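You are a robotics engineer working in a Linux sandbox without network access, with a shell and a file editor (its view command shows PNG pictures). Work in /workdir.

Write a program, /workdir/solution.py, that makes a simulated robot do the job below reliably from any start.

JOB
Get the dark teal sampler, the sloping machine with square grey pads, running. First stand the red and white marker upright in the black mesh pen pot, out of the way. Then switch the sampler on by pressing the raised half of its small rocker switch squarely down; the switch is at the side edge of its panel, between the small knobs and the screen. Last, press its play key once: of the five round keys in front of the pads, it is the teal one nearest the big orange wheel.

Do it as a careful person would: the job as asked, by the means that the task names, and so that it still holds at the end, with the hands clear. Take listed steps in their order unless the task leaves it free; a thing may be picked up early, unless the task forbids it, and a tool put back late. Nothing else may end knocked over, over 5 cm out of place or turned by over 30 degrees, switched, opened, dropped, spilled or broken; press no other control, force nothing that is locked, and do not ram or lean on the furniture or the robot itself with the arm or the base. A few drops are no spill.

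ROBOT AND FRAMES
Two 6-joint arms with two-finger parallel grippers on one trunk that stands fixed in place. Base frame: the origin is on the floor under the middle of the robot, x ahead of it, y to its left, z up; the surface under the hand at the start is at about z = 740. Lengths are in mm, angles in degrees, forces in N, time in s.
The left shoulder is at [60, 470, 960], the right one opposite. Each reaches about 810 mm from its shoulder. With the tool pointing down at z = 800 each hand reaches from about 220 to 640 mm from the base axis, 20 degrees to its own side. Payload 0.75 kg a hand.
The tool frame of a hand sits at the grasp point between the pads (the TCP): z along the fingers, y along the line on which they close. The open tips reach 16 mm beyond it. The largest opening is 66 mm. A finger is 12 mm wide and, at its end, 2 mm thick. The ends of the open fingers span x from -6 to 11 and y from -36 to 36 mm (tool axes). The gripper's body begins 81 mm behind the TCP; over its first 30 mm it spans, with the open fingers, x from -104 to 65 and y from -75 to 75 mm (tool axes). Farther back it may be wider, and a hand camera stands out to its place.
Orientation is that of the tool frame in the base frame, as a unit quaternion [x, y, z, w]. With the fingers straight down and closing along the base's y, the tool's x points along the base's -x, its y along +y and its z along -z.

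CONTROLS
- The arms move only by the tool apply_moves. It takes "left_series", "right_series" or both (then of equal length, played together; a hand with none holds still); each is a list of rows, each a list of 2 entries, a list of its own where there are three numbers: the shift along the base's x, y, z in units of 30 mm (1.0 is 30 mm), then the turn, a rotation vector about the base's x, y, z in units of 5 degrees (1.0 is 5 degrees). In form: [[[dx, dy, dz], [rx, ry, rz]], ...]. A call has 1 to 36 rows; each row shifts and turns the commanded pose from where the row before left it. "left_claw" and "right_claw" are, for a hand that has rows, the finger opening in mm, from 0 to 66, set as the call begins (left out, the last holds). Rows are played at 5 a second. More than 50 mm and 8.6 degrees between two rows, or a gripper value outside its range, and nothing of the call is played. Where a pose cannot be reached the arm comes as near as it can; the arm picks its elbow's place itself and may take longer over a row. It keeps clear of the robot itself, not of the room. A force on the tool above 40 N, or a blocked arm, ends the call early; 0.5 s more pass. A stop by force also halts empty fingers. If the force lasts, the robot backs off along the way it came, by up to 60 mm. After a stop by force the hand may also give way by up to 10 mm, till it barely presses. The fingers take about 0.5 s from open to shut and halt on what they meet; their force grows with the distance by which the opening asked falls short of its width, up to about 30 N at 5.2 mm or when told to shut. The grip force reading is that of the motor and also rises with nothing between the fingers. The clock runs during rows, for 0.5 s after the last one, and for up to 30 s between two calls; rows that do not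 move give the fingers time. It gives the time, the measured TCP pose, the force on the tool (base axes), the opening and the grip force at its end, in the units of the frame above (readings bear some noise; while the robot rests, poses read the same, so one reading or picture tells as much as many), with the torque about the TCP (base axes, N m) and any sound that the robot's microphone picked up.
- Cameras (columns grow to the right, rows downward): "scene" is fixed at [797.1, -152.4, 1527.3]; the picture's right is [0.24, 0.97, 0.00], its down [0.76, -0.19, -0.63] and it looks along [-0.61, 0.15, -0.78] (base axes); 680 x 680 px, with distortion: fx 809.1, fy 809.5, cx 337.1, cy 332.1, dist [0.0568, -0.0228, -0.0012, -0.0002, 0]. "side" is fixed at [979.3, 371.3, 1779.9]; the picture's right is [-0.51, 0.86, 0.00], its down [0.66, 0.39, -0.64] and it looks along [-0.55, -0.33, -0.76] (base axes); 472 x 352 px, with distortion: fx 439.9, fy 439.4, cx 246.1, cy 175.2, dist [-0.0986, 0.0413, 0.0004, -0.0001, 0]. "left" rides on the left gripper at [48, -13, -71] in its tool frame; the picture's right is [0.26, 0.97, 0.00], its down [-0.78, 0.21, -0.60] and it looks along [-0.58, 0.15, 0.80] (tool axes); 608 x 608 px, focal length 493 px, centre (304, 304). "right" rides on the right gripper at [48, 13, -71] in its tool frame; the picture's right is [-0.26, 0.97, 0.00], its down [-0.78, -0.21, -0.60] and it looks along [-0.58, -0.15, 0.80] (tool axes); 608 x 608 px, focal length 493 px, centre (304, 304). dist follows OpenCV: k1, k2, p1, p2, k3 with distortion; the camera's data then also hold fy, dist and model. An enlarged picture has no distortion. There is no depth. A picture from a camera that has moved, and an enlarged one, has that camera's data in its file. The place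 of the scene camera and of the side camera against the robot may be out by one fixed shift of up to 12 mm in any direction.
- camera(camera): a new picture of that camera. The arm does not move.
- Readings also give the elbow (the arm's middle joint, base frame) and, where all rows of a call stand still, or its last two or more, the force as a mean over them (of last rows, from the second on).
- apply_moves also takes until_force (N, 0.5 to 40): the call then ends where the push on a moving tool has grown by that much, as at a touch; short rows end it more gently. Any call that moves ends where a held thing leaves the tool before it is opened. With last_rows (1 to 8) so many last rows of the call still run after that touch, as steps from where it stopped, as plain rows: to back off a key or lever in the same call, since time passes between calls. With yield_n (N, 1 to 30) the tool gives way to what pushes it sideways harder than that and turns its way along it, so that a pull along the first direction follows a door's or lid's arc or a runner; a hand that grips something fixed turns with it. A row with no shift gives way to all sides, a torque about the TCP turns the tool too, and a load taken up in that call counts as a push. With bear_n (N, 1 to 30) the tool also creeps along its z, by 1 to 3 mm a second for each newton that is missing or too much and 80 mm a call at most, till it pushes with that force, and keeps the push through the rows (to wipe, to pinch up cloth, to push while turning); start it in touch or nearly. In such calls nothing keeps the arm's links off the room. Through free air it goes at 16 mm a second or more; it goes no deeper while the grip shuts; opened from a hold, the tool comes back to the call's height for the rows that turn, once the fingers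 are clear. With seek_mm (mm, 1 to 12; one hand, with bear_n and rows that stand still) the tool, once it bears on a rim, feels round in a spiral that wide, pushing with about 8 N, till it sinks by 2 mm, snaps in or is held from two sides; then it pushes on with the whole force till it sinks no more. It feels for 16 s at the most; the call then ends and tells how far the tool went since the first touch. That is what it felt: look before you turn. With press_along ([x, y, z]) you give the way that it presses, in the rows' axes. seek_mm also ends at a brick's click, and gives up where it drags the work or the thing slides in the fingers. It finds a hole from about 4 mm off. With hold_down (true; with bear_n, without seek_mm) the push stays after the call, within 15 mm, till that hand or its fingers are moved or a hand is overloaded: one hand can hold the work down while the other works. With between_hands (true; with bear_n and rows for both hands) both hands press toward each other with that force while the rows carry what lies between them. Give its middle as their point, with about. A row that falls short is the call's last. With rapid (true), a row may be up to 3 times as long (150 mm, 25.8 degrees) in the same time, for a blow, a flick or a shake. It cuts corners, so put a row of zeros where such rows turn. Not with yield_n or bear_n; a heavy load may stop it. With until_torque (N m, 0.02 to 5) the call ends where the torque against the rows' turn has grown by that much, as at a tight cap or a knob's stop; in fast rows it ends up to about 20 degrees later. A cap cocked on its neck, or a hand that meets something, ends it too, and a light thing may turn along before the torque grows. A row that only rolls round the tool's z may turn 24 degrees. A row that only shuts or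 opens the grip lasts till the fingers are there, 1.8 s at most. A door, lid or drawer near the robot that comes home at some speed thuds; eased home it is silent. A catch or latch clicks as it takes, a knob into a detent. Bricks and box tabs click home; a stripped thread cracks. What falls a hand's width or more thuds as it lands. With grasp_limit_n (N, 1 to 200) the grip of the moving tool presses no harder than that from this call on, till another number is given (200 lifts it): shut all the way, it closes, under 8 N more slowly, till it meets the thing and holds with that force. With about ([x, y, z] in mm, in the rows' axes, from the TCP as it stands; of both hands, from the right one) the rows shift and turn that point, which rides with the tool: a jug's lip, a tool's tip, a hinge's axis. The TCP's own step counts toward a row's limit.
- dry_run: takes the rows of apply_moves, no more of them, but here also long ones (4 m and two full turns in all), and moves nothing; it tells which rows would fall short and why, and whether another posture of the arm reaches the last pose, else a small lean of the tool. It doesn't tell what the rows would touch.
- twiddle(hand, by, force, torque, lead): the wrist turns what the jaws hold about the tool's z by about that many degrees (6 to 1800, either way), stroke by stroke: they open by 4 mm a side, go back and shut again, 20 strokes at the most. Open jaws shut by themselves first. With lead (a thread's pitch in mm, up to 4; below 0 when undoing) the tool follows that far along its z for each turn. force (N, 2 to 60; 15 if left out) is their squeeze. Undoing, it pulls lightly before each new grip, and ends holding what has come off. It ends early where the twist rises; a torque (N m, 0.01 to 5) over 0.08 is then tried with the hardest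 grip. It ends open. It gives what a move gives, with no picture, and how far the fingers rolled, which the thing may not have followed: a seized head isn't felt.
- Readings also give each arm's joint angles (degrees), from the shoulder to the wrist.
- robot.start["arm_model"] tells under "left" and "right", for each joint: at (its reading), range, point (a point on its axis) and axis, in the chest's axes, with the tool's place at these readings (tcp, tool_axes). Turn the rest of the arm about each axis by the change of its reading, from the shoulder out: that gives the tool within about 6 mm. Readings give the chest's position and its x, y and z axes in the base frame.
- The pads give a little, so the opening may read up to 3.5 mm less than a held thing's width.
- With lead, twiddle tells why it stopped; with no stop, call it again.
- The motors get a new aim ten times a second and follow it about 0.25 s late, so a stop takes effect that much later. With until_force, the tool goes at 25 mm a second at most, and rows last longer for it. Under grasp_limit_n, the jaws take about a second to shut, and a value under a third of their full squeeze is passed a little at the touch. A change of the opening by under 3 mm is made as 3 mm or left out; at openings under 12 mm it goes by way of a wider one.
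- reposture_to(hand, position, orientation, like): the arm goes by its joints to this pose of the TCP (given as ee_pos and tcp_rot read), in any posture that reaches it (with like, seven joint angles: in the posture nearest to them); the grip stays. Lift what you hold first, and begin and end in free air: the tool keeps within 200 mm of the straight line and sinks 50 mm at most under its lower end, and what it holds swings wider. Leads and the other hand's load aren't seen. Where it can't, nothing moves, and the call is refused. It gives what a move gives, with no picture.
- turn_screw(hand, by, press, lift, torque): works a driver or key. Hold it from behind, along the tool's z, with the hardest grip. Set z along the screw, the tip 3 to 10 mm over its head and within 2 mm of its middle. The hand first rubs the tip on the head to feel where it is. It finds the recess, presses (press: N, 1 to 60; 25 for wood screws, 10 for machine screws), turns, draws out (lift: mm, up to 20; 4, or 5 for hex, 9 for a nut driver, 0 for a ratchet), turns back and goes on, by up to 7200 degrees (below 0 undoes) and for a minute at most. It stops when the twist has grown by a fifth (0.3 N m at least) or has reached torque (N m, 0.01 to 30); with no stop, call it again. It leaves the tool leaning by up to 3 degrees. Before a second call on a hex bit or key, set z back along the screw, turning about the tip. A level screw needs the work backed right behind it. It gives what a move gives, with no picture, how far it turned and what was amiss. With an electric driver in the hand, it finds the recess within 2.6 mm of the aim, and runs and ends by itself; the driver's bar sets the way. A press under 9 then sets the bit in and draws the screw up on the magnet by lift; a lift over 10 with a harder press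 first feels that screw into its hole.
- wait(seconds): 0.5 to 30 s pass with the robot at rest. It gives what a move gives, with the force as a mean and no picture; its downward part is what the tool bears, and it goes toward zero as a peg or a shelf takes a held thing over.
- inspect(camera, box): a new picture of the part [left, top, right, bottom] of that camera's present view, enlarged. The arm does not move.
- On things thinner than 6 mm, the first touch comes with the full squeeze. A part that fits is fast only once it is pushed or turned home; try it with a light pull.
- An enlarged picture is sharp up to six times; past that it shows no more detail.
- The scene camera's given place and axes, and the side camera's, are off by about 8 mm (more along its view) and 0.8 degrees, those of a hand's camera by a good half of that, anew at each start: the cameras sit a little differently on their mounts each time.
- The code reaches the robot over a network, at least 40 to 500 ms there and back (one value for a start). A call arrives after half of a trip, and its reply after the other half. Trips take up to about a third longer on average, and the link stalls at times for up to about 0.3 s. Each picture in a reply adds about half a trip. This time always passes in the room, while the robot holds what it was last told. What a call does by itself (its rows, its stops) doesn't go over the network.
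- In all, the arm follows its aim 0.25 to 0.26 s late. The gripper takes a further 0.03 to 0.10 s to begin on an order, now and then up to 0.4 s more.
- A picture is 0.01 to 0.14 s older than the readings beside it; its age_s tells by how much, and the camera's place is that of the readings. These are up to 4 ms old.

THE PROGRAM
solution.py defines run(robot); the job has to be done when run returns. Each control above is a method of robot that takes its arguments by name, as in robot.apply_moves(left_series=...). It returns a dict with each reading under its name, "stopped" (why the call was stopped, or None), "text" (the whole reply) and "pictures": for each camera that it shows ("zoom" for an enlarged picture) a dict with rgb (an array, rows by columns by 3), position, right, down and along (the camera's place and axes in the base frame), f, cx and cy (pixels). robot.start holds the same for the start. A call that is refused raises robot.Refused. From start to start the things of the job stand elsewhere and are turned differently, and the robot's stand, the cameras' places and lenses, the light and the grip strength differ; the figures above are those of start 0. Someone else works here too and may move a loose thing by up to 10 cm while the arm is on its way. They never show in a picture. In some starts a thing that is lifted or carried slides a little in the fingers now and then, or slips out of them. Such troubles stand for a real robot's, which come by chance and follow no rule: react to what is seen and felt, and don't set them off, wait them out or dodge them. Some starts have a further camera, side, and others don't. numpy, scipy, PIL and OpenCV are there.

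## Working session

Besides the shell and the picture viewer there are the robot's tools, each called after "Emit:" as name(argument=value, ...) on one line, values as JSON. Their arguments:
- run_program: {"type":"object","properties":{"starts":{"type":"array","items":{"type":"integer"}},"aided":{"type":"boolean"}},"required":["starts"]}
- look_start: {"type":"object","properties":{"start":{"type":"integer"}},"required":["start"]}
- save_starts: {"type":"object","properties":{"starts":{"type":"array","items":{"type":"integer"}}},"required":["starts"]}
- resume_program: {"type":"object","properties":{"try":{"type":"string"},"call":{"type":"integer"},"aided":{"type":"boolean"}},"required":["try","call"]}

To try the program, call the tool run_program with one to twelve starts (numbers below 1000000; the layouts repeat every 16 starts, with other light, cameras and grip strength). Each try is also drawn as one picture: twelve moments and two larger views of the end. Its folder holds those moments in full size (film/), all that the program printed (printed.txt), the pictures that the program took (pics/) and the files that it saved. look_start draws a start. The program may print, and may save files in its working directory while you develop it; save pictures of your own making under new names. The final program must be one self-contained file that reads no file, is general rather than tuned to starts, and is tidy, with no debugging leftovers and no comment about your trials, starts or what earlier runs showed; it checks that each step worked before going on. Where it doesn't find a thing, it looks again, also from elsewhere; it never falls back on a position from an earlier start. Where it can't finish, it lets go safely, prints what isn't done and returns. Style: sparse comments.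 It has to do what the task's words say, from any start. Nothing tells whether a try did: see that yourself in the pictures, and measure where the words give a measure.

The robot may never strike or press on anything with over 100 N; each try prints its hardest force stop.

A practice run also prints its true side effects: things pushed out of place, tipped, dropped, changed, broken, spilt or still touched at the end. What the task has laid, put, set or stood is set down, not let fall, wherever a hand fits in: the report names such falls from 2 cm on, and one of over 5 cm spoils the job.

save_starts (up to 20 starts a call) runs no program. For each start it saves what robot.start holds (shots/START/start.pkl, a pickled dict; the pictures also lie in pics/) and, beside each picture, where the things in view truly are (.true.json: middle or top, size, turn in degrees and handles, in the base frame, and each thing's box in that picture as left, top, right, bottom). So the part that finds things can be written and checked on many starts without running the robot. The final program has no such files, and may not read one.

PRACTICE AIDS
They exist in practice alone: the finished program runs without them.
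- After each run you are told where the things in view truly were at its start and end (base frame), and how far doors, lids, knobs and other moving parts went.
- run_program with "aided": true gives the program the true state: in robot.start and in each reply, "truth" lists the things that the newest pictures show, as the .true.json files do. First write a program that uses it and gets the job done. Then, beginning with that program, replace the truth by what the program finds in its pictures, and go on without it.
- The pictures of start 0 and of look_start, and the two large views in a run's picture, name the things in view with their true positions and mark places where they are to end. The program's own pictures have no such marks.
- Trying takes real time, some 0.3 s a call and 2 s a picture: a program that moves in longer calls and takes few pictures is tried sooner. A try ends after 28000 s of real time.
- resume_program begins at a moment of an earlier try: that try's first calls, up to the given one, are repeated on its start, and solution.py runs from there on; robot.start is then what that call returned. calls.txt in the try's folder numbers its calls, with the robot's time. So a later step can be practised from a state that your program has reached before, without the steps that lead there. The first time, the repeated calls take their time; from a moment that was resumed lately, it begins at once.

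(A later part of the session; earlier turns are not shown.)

```bash
cd /workdir; ls -la . src dev runs; cat src/10_base.py
```

```text
.:
total 44
drwxr-xr-x  9 agent agent 4096 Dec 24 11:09 .
drwxr-xr-x 22 root  root  4096 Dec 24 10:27 ..
drwxr-xr-x  2 agent agent 4096 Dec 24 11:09 dev
drwxr-xr-x  2 agent agent 4096 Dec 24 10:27 pics
drwxr-xr-x  8 agent agent 4096 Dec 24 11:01 runs
drwxr-xr-x 38 agent agent 4096 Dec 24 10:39 shots
-rw-r--r--  1 agent agent 5042 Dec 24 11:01 solution.py
drwxr-xr-x  2 agent agent 4096 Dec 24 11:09 src
drwxr-xr-x  3 agent agent 4096 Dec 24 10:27 start0
drwxr-xr-x  2 agent agent 4096 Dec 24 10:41 view

dev:
total 84
drwxr-xr-x 2 agent agent 4096 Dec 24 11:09 .
drwxr-xr-x 9 agent agent 4096 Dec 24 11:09 ..
-rw-r--r-- 1 agent agent 1646 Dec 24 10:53 ba.py
-rw-r--r-- 1 agent agent 1543 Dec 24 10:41 cam.py
-rw-r--r-- 1 agent agent 1279 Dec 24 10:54 err.py
-rw-r--r-- 1 agent agent 1215 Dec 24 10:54 err2.py
-rw-r--r-- 1 agent agent 2697 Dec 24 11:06 fing.py
-rw-r--r-- 1 agent agent 1448 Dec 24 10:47 kin.py
-rw-r--r-- 1 agent agent   36 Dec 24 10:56 lag.py
-rw-r--r-- 1 agent agent 1078 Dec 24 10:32 montage.py
-rw-r--r-- 1 agent agent 6523 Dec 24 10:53 panel.py
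-rw-r--r-- 1 agent agent  362 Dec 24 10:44 show.py
-rw-r--r-- 1 agent agent  525 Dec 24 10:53 t1.py
-rw-r--r-- 1 agent agent 1139 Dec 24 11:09 t2.py
-rw-r--r-- 1 agent agent  958 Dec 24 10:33 truth.py
-rw-r--r-- 1 agent agent 1505 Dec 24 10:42 x1.py
-rw-r--r-- 1 agent agent 1927 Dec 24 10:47 x2.py
-rw-r--r-- 1 agent agent 1439 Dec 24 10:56 x3.py
-rw-r--r-- 1 agent agent 1535 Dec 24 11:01 x4.py
-rw-r--r-- 1 agent agent 2059 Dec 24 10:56 xlib.py

runs:
total 32
drwxr-xr-x 8 agent agent 4096 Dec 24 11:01 .
drwxr-xr-x 9 agent agent 4096 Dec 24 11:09 ..
drwxr-xr-x 3 agent agent 4096 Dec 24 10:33 002_start4
drwxr-xr-x 4 agent agent 4096 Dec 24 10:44 004_start0
drwxr-xr-x 4 agent agent 4096 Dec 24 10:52 005_start0
drwxr-xr-x 4 agent agent 4096 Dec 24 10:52 005_start16
drwxr-xr-x 4 agent agent 4096 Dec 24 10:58 006_start0
drwxr-xr-x 4 agent agent 4096 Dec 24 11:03 007_start1

src:
total 20
drwxr-xr-x 2 agent agent 4096 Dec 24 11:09 .
drwxr-xr-x 9 agent agent 4096 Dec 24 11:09 ..
-rw-r--r-- 1 agent agent 4534 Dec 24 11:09 10_base.py
-rw-r--r-- 1 agent agent 3808 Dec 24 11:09 30_things.py
"""Stand the marker in the pen pot, switch the sampler on and press its play key.

Lengths are in mm and angles in radians. Each arm calibrates its joints and its camera on
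the sampler's panel and on its own fingertips, and then works from what that camera sees.
"""
from itertools import product

import cv2
import numpy as np
from scipy.optimize import least_squares
from scipy.spatial import cKDTree
from scipy.spatial.transform import Rotation

DEG = np.pi / 180
UP = np.array([0.0, 0.0, 1.0])
TABLE_GUESS = 740.0

MARKER_LENGTH, MARKER_RADIUS = 135.0, 9.0
POT_RADIUS, POT_HEIGHT, POT_FLOOR = 40.0, 98.0, 4.0
GLASS_RADIUS, GLASS_HEIGHT = 45.0, 120.0

# Panel frame: origin on the panel under the switch, x to the screen, z out of the panel.
PANEL_SLOPE, PANEL_HEIGHT = 5.75 * DEG, 78.0
ROCKER = np.array([6.0, 0.0, 8.0])
PLAY_KEY = np.array([-140.0, -170.0, 5.4])
PALE, TEAL, ORANGE = 0, 1, 2
# x, y, half width, corner radius, foot z, top z, colour
CONTROLS = np.array(
    [(-141, y, 5.8, 5.8, 0.4, 3.3, PALE) for y in (-59, -81, -103, -125)]
    + [(-115, y, 5.6, 5.6, 0.4, 3.3, TEAL) for y in (-59, -81, -103, -125)]
    + [(5, y, 5.6, 5.6, 0.5, 3.4, TEAL) for y in (-72, -98, -124)]
    + [(-140, -170 - 40 * i, 8.75, 8.75, 0.3, 5.35, colour)
       for i, colour in enumerate((TEAL, PALE, ORANGE, PALE, TEAL))]
    + [(x, -170 - 40 * i, 16.45, 8.7, 0.3, 6.0, PALE) for x in (0, -45, -90) for i in range(5)]
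    + [(x, y, 6.65, 6.65, 20.8, 20.8, TEAL) for x, y in ((-60, 0), (-60, -37), (-10, -37))]
    + [(-123, -17, 15.55, 15.55, 16.9, 16.9, ORANGE)], float)
CONTROL_CENTRES = np.c_[CONTROLS[:, :2], CONTROLS[:, 4:6].mean(1)]


class Unfinished(Exception):
    """A step that cannot be completed."""


def unit(v):
    v = np.asarray(v, float)
    return v / np.linalg.norm(v, axis=-1, keepdims=True)


def rot(vector):
    return cv2.Rodrigues(np.asarray(vector, float))[0]


def rotvec(matrix):
    return Rotation.from_matrix(matrix).as_rotvec()


def heading(angle):
    return np.stack([np.cos(angle), np.sin(angle), np.zeros_like(angle, dtype=float)], -1)


def frame(z, x):
    """Axes with the given z, and x as near to the given one as it can be."""
    z = unit(z)
    x = unit(x - z * (x @ z))
    return np.c_[x, np.cross(z, x), z]


def panel_axes(yaw):
    return rot(yaw * UP) @ rot([0, -PANEL_SLOPE, 0])


def sample(image, uv):
    """Bilinear values of an image at pixel places of any shape; NaN outside it."""
    flat = np.nan_to_num(uv.reshape(-1, 2), nan=-9).clip(-9, 9999).astype(np.float32)
    rows = np.resize(flat, (len(flat) // 1024 + 1, 1024, 2))
    values = cv2.remap(image, rows, None, cv2.INTER_LINEAR, borderValue=(np.nan,) * 4)
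    return values.reshape(-1, *image.shape[2:])[:len(flat)].reshape(uv.shape[:-1] + image.shape[2:])


class View:
    """A picture with its camera's place and lens."""

    def __init__(self, picture):
        self.rgb = np.asarray(picture["rgb"])[..., :3].astype(np.float32)
        self.position = np.array(picture["position"], float)
        self.axes = Rotation.from_matrix(np.c_[picture["right"], picture["down"], picture["along"]]).as_matrix()
        self.f = picture["f"]
        self.lens = np.array([[self.f, 0, picture["cx"]], [0, picture.get("fy", self.f), picture["cy"]], [0, 0, 1]])
        self.dist = np.array(picture.get("dist", np.zeros(5)), float)
        self.colour = cv2.GaussianBlur(self.rgb, (0, 0), 1.0)
        self.tone = np.log(self.colour @ np.float32([0.25, 0.5, 0.25]) + 8)

    def pixels(self, local):
        with np.errstate(all="ignore"):
            n = local[..., :2] / local[..., 2:]
            r2 = (n ** 2).sum(-1, keepdims=True)
            n = np.where((local[..., 2:] > 1) & (r2 < 1.5), n * (1 + self.dist[0] * r2 + self.dist[1] * r2 ** 2), np.nan)
        return n * np.diag(self.lens)[:2] + self.lens[:2, 2]

    def project(self, points):
        return self.pixels((points - self.position) @ self.axes)

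    def at(self, image, points):
        return sample(image, self.project(points))

    def rays(self, uv):
        n = cv2.undistortPoints(np.array(uv, float).reshape(-1, 1, 2), self.lens, self.dist)[:, 0]
        return unit(np.c_[n, np.ones(len(n))] @ self.axes.T)

    def red(self):
        r, g, b = self.colour.transpose(2, 0, 1) + 4
        return ((r > 1.6 * g) & (r > 1.6 * b) & (g < 1.45 * b) & (r > 30)).astype(np.float32)

    def yellow(self):
        r, g, b = self.colour.transpose(2, 0, 1) + 4
        return ((g > 1.7 * b) & (r < 1.4 * g) & (r > 0.9 * g) & (g > 50)).astype(np.float32)
```

```bash
cd /workdir; cat src/30_things.py; cat dev/panel.py
```

```text
# ---------------------------------------------------------------- loose things

def table_grid(step, z):
    x, y = np.meshgrid(np.arange(130, 760, step), np.arange(-650, 650, step), indexing="ij")
    return np.stack([x, y, np.full(x.shape, z)], -1).astype(float)


def patches(view, mask, z, step, least):
    """The mask's connected patches as points on a level plane, of at least that area."""
    grid = table_grid(step, z)
    flat = (view.at(mask, grid) > 0.5).astype(np.uint8)
    flat = cv2.morphologyEx(flat, cv2.MORPH_CLOSE, np.ones((4, 4), np.uint8), anchor=(1, 1))
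    count, labels, stats, _ = cv2.connectedComponentsWithStats(flat)
    return [grid[labels == i] for i in range(1, count) if stats[i, 4] * step ** 2 >= least]


def find_marker(view, table):
    """Centre and capward direction of the marker where it lies whole in view, else None."""
    reds = [p for p in patches(view, view.red(), table + MARKER_RADIUS, 1.5, 50) if len(p) < 1100]
    best, best_misfit = None, np.inf
    for cap, tail in product(reds, reds):
        apart = cap.mean(0) - tail.mean(0)
        if len(cap) < max(1.3 * len(tail), 180) or not 85 < np.linalg.norm(apart) < 128:
            continue
        axis = unit(apart)
        across = np.cross(UP, axis)
        top, collar = np.percentile(cap @ axis, (99, 1))
        bottom = np.percentile(tail @ axis, 2)
        centre = cap.mean(0) + axis * ((top + bottom) / 2 - cap.mean(0) @ axis)
        barrel = view.at(view.colour, centre + np.arange(-45, 10, 4)[:, None] * axis)
        lid = view.at(view.colour, cap)
        white = np.nan_to_num(barrel[:, 1] / np.nanmedian(lid[:, 1])) > 1.7
        misfit = max(abs(top - bottom - MARKER_LENGTH) / 20, abs(top - collar - 48) / 16,
                     abs(np.std(cap @ across) - 5.5) / 4)
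        if white.mean() > 0.7 and misfit < min(1, best_misfit):
            best, best_misfit = (centre, axis), misfit
    return best


def cap_hints(view, table):
    """Places of red patches about as large as the marker's cap."""
    return [p.mean(0) for p in patches(view, view.red(), table + MARKER_RADIUS, 1.5, 300) if len(p) < 800]


def find_glass(view, table):
    for patch in sorted(patches(view, view.yellow(), table + 45, 3, 3500), key=len):
        spread = np.sqrt(np.linalg.eigvalsh(np.cov(patch[:, :2].T)))
        if 13 < spread[0] < 28 and spread[1] < 42:
            return patch.mean(0)
    return None


def pot_score(view, places):
    """How much a dark rim over a dark base, with see-through mesh between, shows at each place."""
    ring = heading(np.arange(28) * np.pi / 14)
    rim = places[:, None] + (POT_HEIGHT - 1.5) * UP
    inner, wire, outer = (view.at(view.tone, rim + r * ring) for r in (33, 38.5, 44))
    base, around = (view.at(view.tone, places[:, None] + 3 * UP + r * ring) for r in (27, 44))
    edge = np.nan_to_num(np.clip(outer - wire, -0.3, 0.4)).mean(1) / 0.4
    mesh = np.nan_to_num(np.clip(np.minimum(inner, outer) - wire, 0, 0.25)).mean(1) / 0.25
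    dark = np.nan_to_num(np.clip(around - base, -0.3, 0.5)).mean(1) / 0.5
    return np.cbrt(edge.clip(0) * mesh * dark.clip(0))


def find_pot(view, table, near=None, within=130):
    """Foot of the pot's axis and the score of that place."""
    places = table_grid(4, table).reshape(-1, 3)
    if near is not None:
        places = places[np.linalg.norm((places - near)[:, :2], axis=1) < within]
    places = places[view.at(view.tone, places) < np.percentile(view.tone, 85) - 0.3]
    if not len(places):
        return None, 0.0
    rough = places[np.argsort(-pot_score(view, places))[:40]]
    fine = np.array([(x, y, 0) for x in range(-3, 4) for y in range(-3, 4)])
    places = (rough[:, None] + fine).reshape(-1, 3)
    score = pot_score(view, places)
    return places[score.argmax()], float(score.max())
import numpy as np, cv2
from scipy.spatial import cKDTree
from kin import rv,lg
import cam as C
# u, v, half size, corner radius, foot z, top z, kind
def features(P=None):
    P=P or {}
    g=lambda k,d:P.get(k,d)
    F=[]
    for v in(-59,-81,-103,-125):
        F.append((g('wu',-141),v+g('wv',0),g('wr',5.6),g('wr',5.6),g('wb',0),g('wt',3.5),0))
        F.append((g('tu',-115),v+g('tv',0),g('tr',5.6),g('tr',5.6),g('tb',0),g('tt',3.5),1))
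    for v in(-72,-98,-124): F.append((g('ru',5),v+g('rv',0),g('rr',5.6),g('rr',5.6),g('rb',0),g('rt',3.5),1))
    for i,v in enumerate(range(-170,-331,-40)):
        F.append((g('ku',-140),v+g('kv',0),g('kr',9),g('kr',9),g('kb',0),g('kt',5.5),(1,0,2,0,1)[i]))
        for j,u in enumerate((0,-45,-90)): F.append((u+g('pu%d'%j,0),v+g('pv',0),g('ph',17),g('pr',9),g('pb',1),g('pt',7),0))
    for u,v in((-60,0),(-60,-37),(-10,-37)): F.append((u+g('nu',0),v+g('nv',0),g('nr',7),g('nr',7),g('nt',21),g('nt',21),1))
    F.append((g('ou',-123),g('ov',-17),g('or',16.5),g('or',16.5),g('ot',16),g('ot',16),2))
    return np.array(F,float)
F=features()
def gray(p): return np.log(cv2.GaussianBlur(p['rgb'].astype(np.float32)@np.float32([.25,.5,.25]),(0,0),1.0)+8)
def blobs(p,z=812):
    g=cv2.GaussianBlur(gray(p),(0,0),.8); found=[]
    for lev in np.arange(np.percentile(g,5),g.max(),.07):
        cs,_=cv2.findContours((g>lev).astype(np.uint8),cv2.RETR_LIST,cv2.CHAIN_APPROX_NONE)
        for c in cs:
            if not 12<=len(c)<=700 or cv2.contourArea(c,True)>-14: continue
            m=cv2.moments(c); a=m['m00']
            if a<.9*4*np.pi*np.sqrt(max(m['mu20']*m['mu02']-m['mu11']**2,0))/a or a<.88*cv2.contourArea(cv2.convexHull(c)): continue
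            if c.min()<1 or (c[:,0].max(0)>=np.array(g.shape[::-1])-1).any(): continue
            found.append((m['m10']/a,m['m01']/a,np.sqrt(a/np.pi)+.5))
    if not found: return np.zeros((0,3))
    B=np.array(found); out=[]; left=np.ones(len(B),bool)
    for i in range(len(B)-1,-1,-1):
        if left[i]:
            near=left&(np.hypot(*(B[:,:2]-B[i,:2]).T)<.6*B[:,2])&(B[:,2]<2.2*B[i,2]+2)
            left&=~near
            if near.sum()>=3: out.append(np.median(B[near],0))
    return np.array(out).reshape(-1,3)
def match(p,z=812,F=F):
    B=blobs(p)
    if len(B)<6: return None
    d=C.ray(p,B[:,:2]); o=np.array(p['position']); t=(z-o[2])/np.minimum(d[:,2],-1e-3)
    X=o+d*t[:,None]; cosv=d@np.array(p['along'])
    r=B[:,2]*t/p['f']*cosv**1.5/np.sqrt(np.abs(d[:,2]))
    ok=(d[:,2]<-.2)&(r>3.5)&(r<30); B,X,r=B[ok],X[ok],r[ok]
    if len(B)<6: return None
    fr=F[:,2]*np.where(F[:,3]<F[:,2],1.1,1)
    fit=np.abs(np.log(r[:,None]/fr/1.08))<.33
    b=X[:,0]+1j*X[:,1]; f=F[:,0]+1j*F[:,1]
    I,J=np.nonzero(np.triu((np.abs(b[:,None]-b)>30)&(np.abs(b[:,None]-b)<110)))
    A,Bq=np.nonzero((np.abs(f[:,None]-f)>30)&(np.abs(f[:,None]-f)<100))
    s=(b[J]-b[I])[:,None]/(f[Bq]-f[A])
    m,n=np.nonzero(fit[I][:,A]&fit[J][:,Bq]&(np.abs(np.log(np.abs(s)))<.2))
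    if not len(m): return None
    s=s[m,n]; mid=(f[A]+f[Bq])[n]/2; off=(b[I]+b[J])[m]/2-s*mid
    pred=s[:,None]*f+off[:,None]
    dist,idx=cKDTree(X[:,:2]).query(np.stack([pred.real,pred.imag],-1))
    good=fit[idx,np.arange(len(F))]*np.clip(1-(dist/(5+.07*np.abs(f-mid[:,None])))**2,0,1)
    Km=C.K(p); dist=np.array(p.get('dist',np.zeros(5)),float); P3=np.c_[F[:,:2],F[:,4:6].mean(1)]
    Rw=C.Rw(p); best=None; seen=[]
    for h in np.argsort(-good.sum(1))[:300]:
        if any(abs(off[h]-off[k])<20 and abs(s[h]-s[k])<.15 for k in seen): continue
        seen.append(h)
        if len(seen)>12: break
        Rp=rv(np.array([0,0,np.angle(s[h])]))@rv(np.array([0,-.1,0])); c=np.r_[(s[h]*mid[h]+off[h]).real,(s[h]*mid[h]+off[h]).imag,z]
        c=o+(c-o)/abs(s[h]); R=Rw.T@Rp; tv=Rw.T@(c-o)-R@np.array([mid[h].real,mid[h].imag,3]); rvec=lg(R)
        use=good[h]>.2; ix=idx[h]
        for tol in(7,5,4,3,2.5):
            if use.sum()<5: break
            _,rvec,tv=cv2.solvePnP(P3[use],B[ix[use],:2].copy(),Km,dist,rvec.reshape(3,1).copy(),tv.reshape(3,1).copy(),True)
            uv=cv2.projectPoints(P3,rvec,tv,Km,dist)[0][:,0]; depth=(P3@rv(rvec.ravel()).T+tv.ravel())[:,2]
            e,ix=cKDTree(B[:,:2]).query(uv); use=(e*depth/p['f']<tol)&fit[ix,np.arange(len(F))]&(depth>0)
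        R=rv(rvec.ravel())
        if use.sum()>=6 and np.linalg.norm(lg(Rw@R@Rp.T))<.3 and (best is None or use.sum()>best[0]): best=(use.sum(),R,tv.ravel())
    return best
TH=np.arange(24)*np.pi/12+.13
def outline(F,eye):
    n=np.c_[np.cos(TH),np.sin(TH)]
    xy=F[:,None,:2]+(F[:,2]-F[:,3])[:,None,None]*np.sign(n)+F[:,3,None,None]*n
    facing=((eye[:2]-xy)*n).sum(-1)>0
    z=np.where(facing,F[:,4,None],F[:,5,None])
    return np.concatenate([xy,z[...,None]],-1),np.broadcast_to(np.c_[n,0*TH],xy.shape[:2]+(3,)),facing
def edges(p,g,R,t,reach,F=F):
    P,N,facing=outline(F,-R.T@t); P=P.reshape(-1,3);N=N.reshape(-1,3)
    def pr(X):
        c=X@R.T+t; return c[:,:2]/np.maximum(c[:,2:],1)*p['f']+[p['cx'],p['cy']]
    uv=pr(P); tan=pr(P+np.cross([0,0,1],N)*.1)-uv; tan/=np.linalg.norm(tan,axis=1)[:,None]+1e-12
    n=np.c_[tan[:,1],-tan[:,0]]; n*=np.sign((n*(pr(P+N*.1)-uv)).sum(1))[:,None]
    depth=(P@R.T+t)[:,2]; w=np.clip(reach*p['f']/np.maximum(depth,1),2.5,30)
    s=np.linspace(-1,1,31)[None]*w[:,None]
    def samp(ds):
        v=0
        for k in(-1,0,1):
            q=(uv[:,None]+(s+ds)[...,None]*n[:,None]+k*tan[:,None]*1.5).astype(np.float32)
            v=v+cv2.remap(g,q[...,0],q[...,1],cv2.INTER_LINEAR,borderMode=cv2.BORDER_REPLICATE)
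        return v/3
    D=samp(-1.2)-samp(1.2); i=D[:,1:-1].argmax(1)+1; k=np.arange(len(i))
    a,b,c=D[k,i-1],D[k,i],D[k,i+1]
    off=s[k,i]+np.clip(.5*(a-c)/np.minimum(a-2*b+c,-1e-6),-1,1)*w/15
    ok=(b>=a)&(b>=c)&(b>.12)&(uv>5).all(1)&(uv<np.array(g.shape[::-1])-5).all(1)&(depth>30)
    ok=ok.reshape(len(F),-1); ok&=ok.mean(1,keepdims=True)>.45; ok=ok.ravel()
    return np.nonzero(ok)[0],(uv+off[:,None]*n)[ok],n[ok],P[ok]
def refine(p,R,t,F=F,reaches=(2.5,1.8,1.2,1.2)):
    g=gray(p)
    for reach in reaches:
        idx,uv,n,P=edges(p,g,R,t,reach,F)
        if len(idx)<40: return None
        for it in range(4):
            c=P@R.T+t; r=((c[:,:2]/c[:,2:]*p['f']+[p['cx'],p['cy']]-uv)*n).sum(1)
            dc=np.c_[n,-(n*c[:,:2]).sum(1)/c[:,2]]*p['f']/c[:,2:]
            J=np.c_[np.cross(c,dc),dc]; w=1/(1+(r/(.3*reach*p['f']/c[:,2]))**2)
            d=-np.linalg.solve(J.T@(J*w[:,None])+1e-6*np.eye(6),J.T@(w*r)); R=rv(d[:3])@R; t=rv(d[:3])@t+d[3:]
    return R,t,idx,uv,n,np.median(np.abs(r))
```

```bash
cd /workdir; cat dev/kin.py dev/xlib.py dev/fing.py dev/cam.py dev/show.py dev/montage.py dev/truth.py dev/t2.py
```

```text
import numpy as np
from scipy.spatial.transform import Rotation as Rot
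def rv(v):
    a=np.linalg.norm(v)
    if a<1e-12: return np.eye(3)
    x,y,z=v/a; S=np.array([[0,-z,y],[z,0,-x],[-y,x,0]])
    return np.eye(3)+np.sin(a)*S+(1-np.cos(a))*S@S
def lg(R): return Rot.from_matrix(R).as_rotvec()
class Kin:
    def __init__(s,start,h):
        m=start['arm_model'][h]; k=[0,1,3,4,5,6]
        s.q0=np.radians(np.array(m['at'])[k]); s.ax=np.array(m['axis'])[k]; s.ax/=np.linalg.norm(s.ax,axis=1)[:,None]
        c=np.array(start['chest position']); s.pt=np.array(m['point'])[k]+c; s.tcp=np.array(m['tcp'])+c
        s.R=Rot.from_matrix(np.array(m['tool_axes']).T).as_matrix(); s.lim=np.radians(np.array(m['range'])[k])
    def fk(s,q):
        R=np.eye(3);t=np.zeros(3);A=[];P=[]
        for a,p,d in zip(s.ax,s.pt,q-s.q0):
            A.append(R@a);P.append(R@p+t)
            r=rv(a*d); t=t+R@(p-r@p); R=R@r
        p=R@s.tcp+t; A=np.array(A);P=np.array(P)
        return p,R@s.R,np.r_[np.cross(A,p-P).T,A.T],P
    def ik(s,p,R,q):
        q=np.array(q,float)
        for i in range(60):
            a,B,J,_=s.fk(q); e=np.r_[p-a,200*lg(R@B.T)]; J=J.copy(); J[3:]*=200
            if np.linalg.norm(e)<.02: break
            d=np.linalg.solve(J.T@J+4*np.eye(6),J.T@e); d*=min(1,.3/np.abs(d).max()); q=np.clip(q+d,s.lim[:,0],s.lim[:,1])
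        return q,np.linalg.norm(e)
def jq(e,h): return np.radians(np.array(e[h+'_joint angles'])[[0,1,3,4,5,6]])
import numpy as np, cv2, pickle
from scipy.spatial.transform import Rotation as Rot
def rv(v): return Rot.from_rotvec(v).as_matrix()
def lg(R): return Rot.from_matrix(R).as_rotvec()
def unit(v): v=np.asarray(v,float); return v/np.linalg.norm(v)
def toolR(z,x):
    z=unit(z); x=np.asarray(x,float); x=unit(x-z*(x@z)); return np.c_[x,np.cross(z,x),z]
VERB=0
class X:
    def __init__(s,robot):
        s.r=robot; s.last=robot.start; s.log=[]
        s.cmd={h:s.pose(h) for h in('left','right')}
        s.keep('start',robot.start)
    def pose(s,h,d=None):
        d=d or s.last
        return np.array(d[h+'_ee_pos'],float),Rot.from_quat(d[h+'_tcp_rot']).as_matrix()
    def keep(s,tag,d):
        e=dict(d); e['tag']=tag; e['cmd']={h:(p.copy(),R.copy()) for h,(p,R) in s.cmd.items()}
        if 'left_ee_pos' not in e:
            for k,v in s.last.items():
                if k.startswith(('left_','right_')): e[k]=v
        s.log.append(e)
    def save(s): pickle.dump(s.log,open('log.pkl','wb'))
    def go(s,h,p,R=None,claw=None,step=30,ang=6,tag='go',still=0,**kw):
        p0,R0=s.cmd[h]; R=R0 if R is None else R; p=np.asarray(p,float)
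        w=np.degrees(lg(R@R0.T)); n=max(1,int(np.ceil(max(np.linalg.norm(p-p0)/step,np.linalg.norm(w)/ang))))
        rows=[[list((p-p0)/n/30),list(w/n/5)]]*n+[[[0,0,0],[0,0,0]]]*still
        for i in range(0,len(rows),36):
            a={h+'_series':rows[i:i+36]}
            if claw is not None: a[h+'_claw']=claw
            s.last=s.r.apply_moves(**a,**kw)
            if s.last['stopped']: break
        s.cmd[h]=(p,R); s.keep(tag,s.last)
        q,Q=s.pose(h)
        if VERB: print(tag,h,'t',s.last['clock'],'cmd',p.round(1),'err',(q-p).round(1),np.degrees(lg(Q@R.T)).round(1),'F',s.last[h+'_force'],'J',s.last[h+'_joint angles'],s.last[h+'_opening'],s.last['stopped'],list(s.last.get('pictures',{})))
        return s.last
    def pic(s,c,tag='pic'):
        d=s.r.camera(camera=c); s.keep(tag,d); return d
    def zoom(s,c,box,tag='zoom'):
        d=s.r.inspect(camera=c,box=box); s.keep(tag,d); return d
from err import *
def segs(m):
    xa,xb,za,ya,xc,yc,xd,yd,y0,y1,zb=m
    return np.array([[(xa,ya,za),(xc,yc,-4)],[(xa,y0,za),(xb,y1,zb)],[(xb,y1,zb),(xd,yd,-14)]],float)
def pts(m,op,side):
    S=segs(m).copy(); S[...,1]=(S[...,1]+op/2)*side
    f=np.linspace(.1,.9,9)[None,:,None]
    P=S[:,:1]*(1-f)+S[:,1:]*f; D=np.broadcast_to(S[:,1:]-S[:,:1],P.shape)
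    return P.reshape(-1,3),D.reshape(-1,3)
def mount(p,e,h):
    Rt=Rot.from_quat(e[h+'_tcp_rot']).as_matrix(); pt=np.array(e[h+'_ee_pos'])
    return Rt.T@Rw(p),Rt.T@(p['position']-pt)
def pr(P,Rm,pm,x):
    c=(P-pm-x[3:])@(rv(np.radians(x[:3]))@Rm); return c[:,:2]/c[:,2:]*492.6+304
def meas(g,m,op,side,Rm,pm,x,reach):
    P,D=pts(m,op,side); uv=pr(P,Rm,pm,x); t=pr(P+D*.01,Rm,pm,x)-uv; t/=np.linalg.norm(t,axis=1)[:,None]
    n=np.c_[t[:,1],-t[:,0]]; inside=pr(np.array([[2,side*(op/2+4),-4]]),Rm,pm,x)
    n*=np.sign(((uv-inside)*n).sum(1))[:,None]
    s=np.arange(-reach,reach+.1,.25)
    def samp(d):
        q=(uv[:,None]+(s+d)[None,:,None]*n[:,None]).astype(np.float32); return cv2.remap(g,q[...,0],q[...,1],cv2.INTER_LINEAR,borderMode=cv2.BORDER_REPLICATE)
    G=samp(1.2)-samp(-1.2); i=G.argmax(1)
    ok=(G.max(1)>12)&(i>0)&(i<len(s)-1)&(uv>4).all(1)&(uv<603).all(1)
    return ok,uv+s[i][:,None]*n,n
if __name__=='__main__':
    V=[]
    for t,c,p,e in pics('006_start0',lambda t:'claw' in t):
        op=e[c+'_opening']; print(t,op,end='; ')
        if op<15: continue
        V.append((c,op,cv2.GaussianBlur(p['rgb'].astype(np.float32).mean(2),(0,0),1),*mount(p,e,c)))
    D0=data('005_start0','left'); print([(d['tag']) for d in D0 if np.linalg.norm(d['pc']-d['Rc']@d['Rm'].T@d['pm']-d['pt'])>15])
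    prior={'right':np.array([.07,.05,.15,1.4,-.5,3.54]),'left':np.array([-.08,.02,1.2,0,0,0.])}
    W={'right':np.array([20,20,.1,10,10,10.]),'left':np.array([20,20,.1,.01,.01,.01])}
    y=np.r_[6,-6,16,2,12,8,-15,2,0,0,16,prior['right'],prior['left']]
    X=lambda y,c:y[11:17] if c=='right' else y[17:23]
    for reach in(30,25,12,6,3,3):
        M=[(c,op,side,Rm,pm,*meas(g,y[:11],op,side,Rm,pm,X(y,c),reach)) for c,op,g,Rm,pm in V for side in(1,-1)]
        def res(y):
            r=[((pr(pts(y[:11],op,side)[0],Rm,pm,X(y,c))-uv)*n).sum(1)[ok] for c,op,side,Rm,pm,ok,uv,n in M]
            return np.r_[np.concatenate(r),(y[10]-y[2])*3,(y[8]-y[9])*1,(X(y,'right')-prior['right'])*W['right'],(X(y,'left')-prior['left'])*W['left']]
        s=least_squares(res,y,loss='linear' if reach<5 else 'soft_l1'); y=s.x; print(reach,len(s.fun),np.median(np.abs(s.fun)).round(2),y)

    for c,op,side,Rm,pm,ok,uv,n in M[:2]+M[4:6]+M[10:12]: print(c,op,side,(((pr(pts(y[:11],op,side)[0],Rm,pm,X(y,c))-uv)*n).sum(1)*ok)[::2].round(1))
import numpy as np,cv2,pickle,json
def K(p): return np.array([[p['f'],0,p['cx']],[0,p.get('fy',p['f']),p['cy']],[0,0,1.]])
def Rw(p):
    R=np.array([p['right'],p['down'],p['along']],float).T
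    u,_,v=np.linalg.svd(R); return u@v
def proj(p,X):
    X=np.atleast_2d(np.asarray(X,float)); c=(X-np.array(p['position']))@Rw(p)
    return cv2.projectPoints(c,np.zeros(3),np.zeros(3),K(p),np.array(p.get('dist',np.zeros(5)),float))[0].reshape(-1,2)
def ray(p,uv):
    uv=np.asarray(uv,float).reshape(-1,1,2)
    n=cv2.undistortPoints(uv,K(p),np.array(p.get('dist',np.zeros(5)),float)).reshape(-1,2)
    d=np.c_[n,np.ones(len(n))]@Rw(p).T
    return d/np.linalg.norm(d,axis=1)[:,None]
def onz(p,uv,z):
    d=ray(p,uv);o=np.array(p['position']);return o+d*((z-o[2])/d[:,2])[:,None]
def ortho(p,z,x0=0,x1=900,y0=-650,y1=650,s=1.0):
    xs=np.arange(x1,x0,-1/s);ys=np.arange(y1,y0,-1/s)
    X,Y=np.meshgrid(xs,ys,indexing='ij')
    P=np.stack([X,Y,np.full_like(X,z)],-1).reshape(-1,3)
    c=(P-np.array(p['position']))@Rw(p)
    n=c[:,:2]/c[:,2:]
    k=np.array(p.get('dist',np.zeros(5)));r2=(n**2).sum(1)
    m=n*(1+k[0]*r2+k[1]*r2**2)[:,None]
    uv=m*[p['f'],p.get('fy',p['f'])]+[p['cx'],p['cy']]
    uv[(c[:,2]<=0)|(r2>1.2)]=-10
    uv=uv.reshape(X.shape+(2,)).astype(np.float32)
    return cv2.remap(p['rgb'],uv[...,0],uv[...,1],cv2.INTER_LINEAR)
def load(s): return pickle.load(open(f'/workdir/shots/{s}/start.pkl','rb'))
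def bgr(im,g=1.0):
    im=np.ascontiguousarray(im[:,:,::-1])
    return (255*(im/255.)**g).astype(np.uint8) if g!=1 else im
import sys,pickle; sys.path.insert(0,'/workdir/dev')
from cam import *
from montage import mont
def pics(run,pred=lambda t:True):
    L=pickle.load(open(f'/workdir/runs/{run}/log.pkl','rb'))
    return [(e['tag'],c,p,e) for e in L for c,p in e.get('pictures',{}).items() if pred(e['tag'])]
def lab(im,t):
    cv2.putText(im,t,(5,25),0,.8,(0,255,0),2); return im
import pickle,sys,cv2,numpy as np
def mont(ims,cols,size=None):
    if size: ims=[cv2.resize(i,size,interpolation=cv2.INTER_AREA) for i in ims]
    h=max(i.shape[0] for i in ims);w=max(i.shape[1] for i in ims)
    rows=(len(ims)+cols-1)//cols
    out=np.zeros((rows*h,cols*w,3),np.uint8)
    for k,i in enumerate(ims):
        out[(k//cols)*h:(k//cols)*h+i.shape[0],(k%cols)*w:(k%cols)*w+i.shape[1]]=i
    return out
if __name__=='__main__':
    for cam in ['scene','left','right','side']:
        for g in range(2):
            ims=[]
            for s in range(g*8,g*8+8):
                d=pickle.load(open(f'shots/{s}/start.pkl','rb'))
                if cam not in d['pictures']: print(s,'no',cam); continue
                im=np.ascontiguousarray(d['pictures'][cam]['rgb'][:,:,::-1])
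                print(s,cam,im.shape,d['pictures'][cam]['position'],d['pictures'][cam]['along'],d['pictures'][cam]['f'])
                cv2.putText(im,str(s),(10,40),0,1.2,(0,255,0),2)
                ims.append(im)
            cv2.imwrite(f'view/m_{cam}_{g}.png',mont(ims,4,(500,500)))
import json,glob,pickle,numpy as np
def truth(s):
    T={}
    for f in glob.glob(f'/workdir/shots/{s}/pics/*.true.json'):
        for t in json.load(open(f))['things']:
            n=t['name']+('_top' if 'top' in t else '')
            T[n]=t
    return T
if __name__=='__main__':
    names=set()
    for s in range(16):
        T=truth(s); names|=set(T)
        d=pickle.load(open(f'shots/{s}/start.pkl','rb'))
        m=T.get('marker pen');p=T.get('pen pot');sw=T.get('sampler power switch');k=T.get('sampler play key');w=T.get('sampler tempo wheel')
        print(s,'M',m and (m['centre'],m['yaw'],m['size']),'P',p and (p['centre'],p['size']))
        print('    SW',sw and (sw['centre'],sw['handles'],sw['axis'],sw['now']),'K',k and (k['handles'],k['axis']),'W',w and w['handles'])
        print('    L',d['left_ee_pos'],d['left_opening'],'R',d['right_ee_pos'],d['right_opening'],d['chest position'],d['arm_model']['left']['point'][1])
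    print(names)
import sys,time; sys.path.insert(0,'/workdir/dev')
exec(open('/workdir/src/10_base.py').read()+open('/workdir/src/30_things.py').read())
from truth import truth
from cam import load
np.set_printoptions(suppress=True,precision=0)
S=list(range(32))+[36,52,68,84]
TT={}
for s in S: TT.setdefault(s%16,{}).update(truth(s))
t0=time.time()
for s in S:
    d=load(s); T=TT[s%16]; out=f'{s:2d}'
    for c in('scene','side','left','right'):
        v=View(d['pictures'][c]); m=find_marker(v,740); p,sc=find_pot(v,740); g=find_glass(v,740)
        G=T.get('drinking glass',{}).get('centre')
        if not G: 
            sw=np.array(T['sampler power switch']['centre']); G=sw+(rot(-UP*np.pi/4) if s%16==4 else np.eye(3))@[-102,219,0]
        e=lambda a,b:'%3.0f'%np.linalg.norm((a-b)[:2])
        out+=' | '+('M'+e(m[0],T['marker pen']['centre'])+'/%3.0f'%((np.degrees(np.arctan2(m[1][1],m[1][0]))-T['marker pen']['yaw']+180)%360-180) if m else '  h%d    '%len(cap_hints(v,740)))
        out+=' P'+(e(p,T['pen pot']['centre']) if p is not None else '  -')+' %.2f'%sc+(' G'+e(g,G) if g is not None else '     ')
    print(out)
print(time.time()-t0)
```

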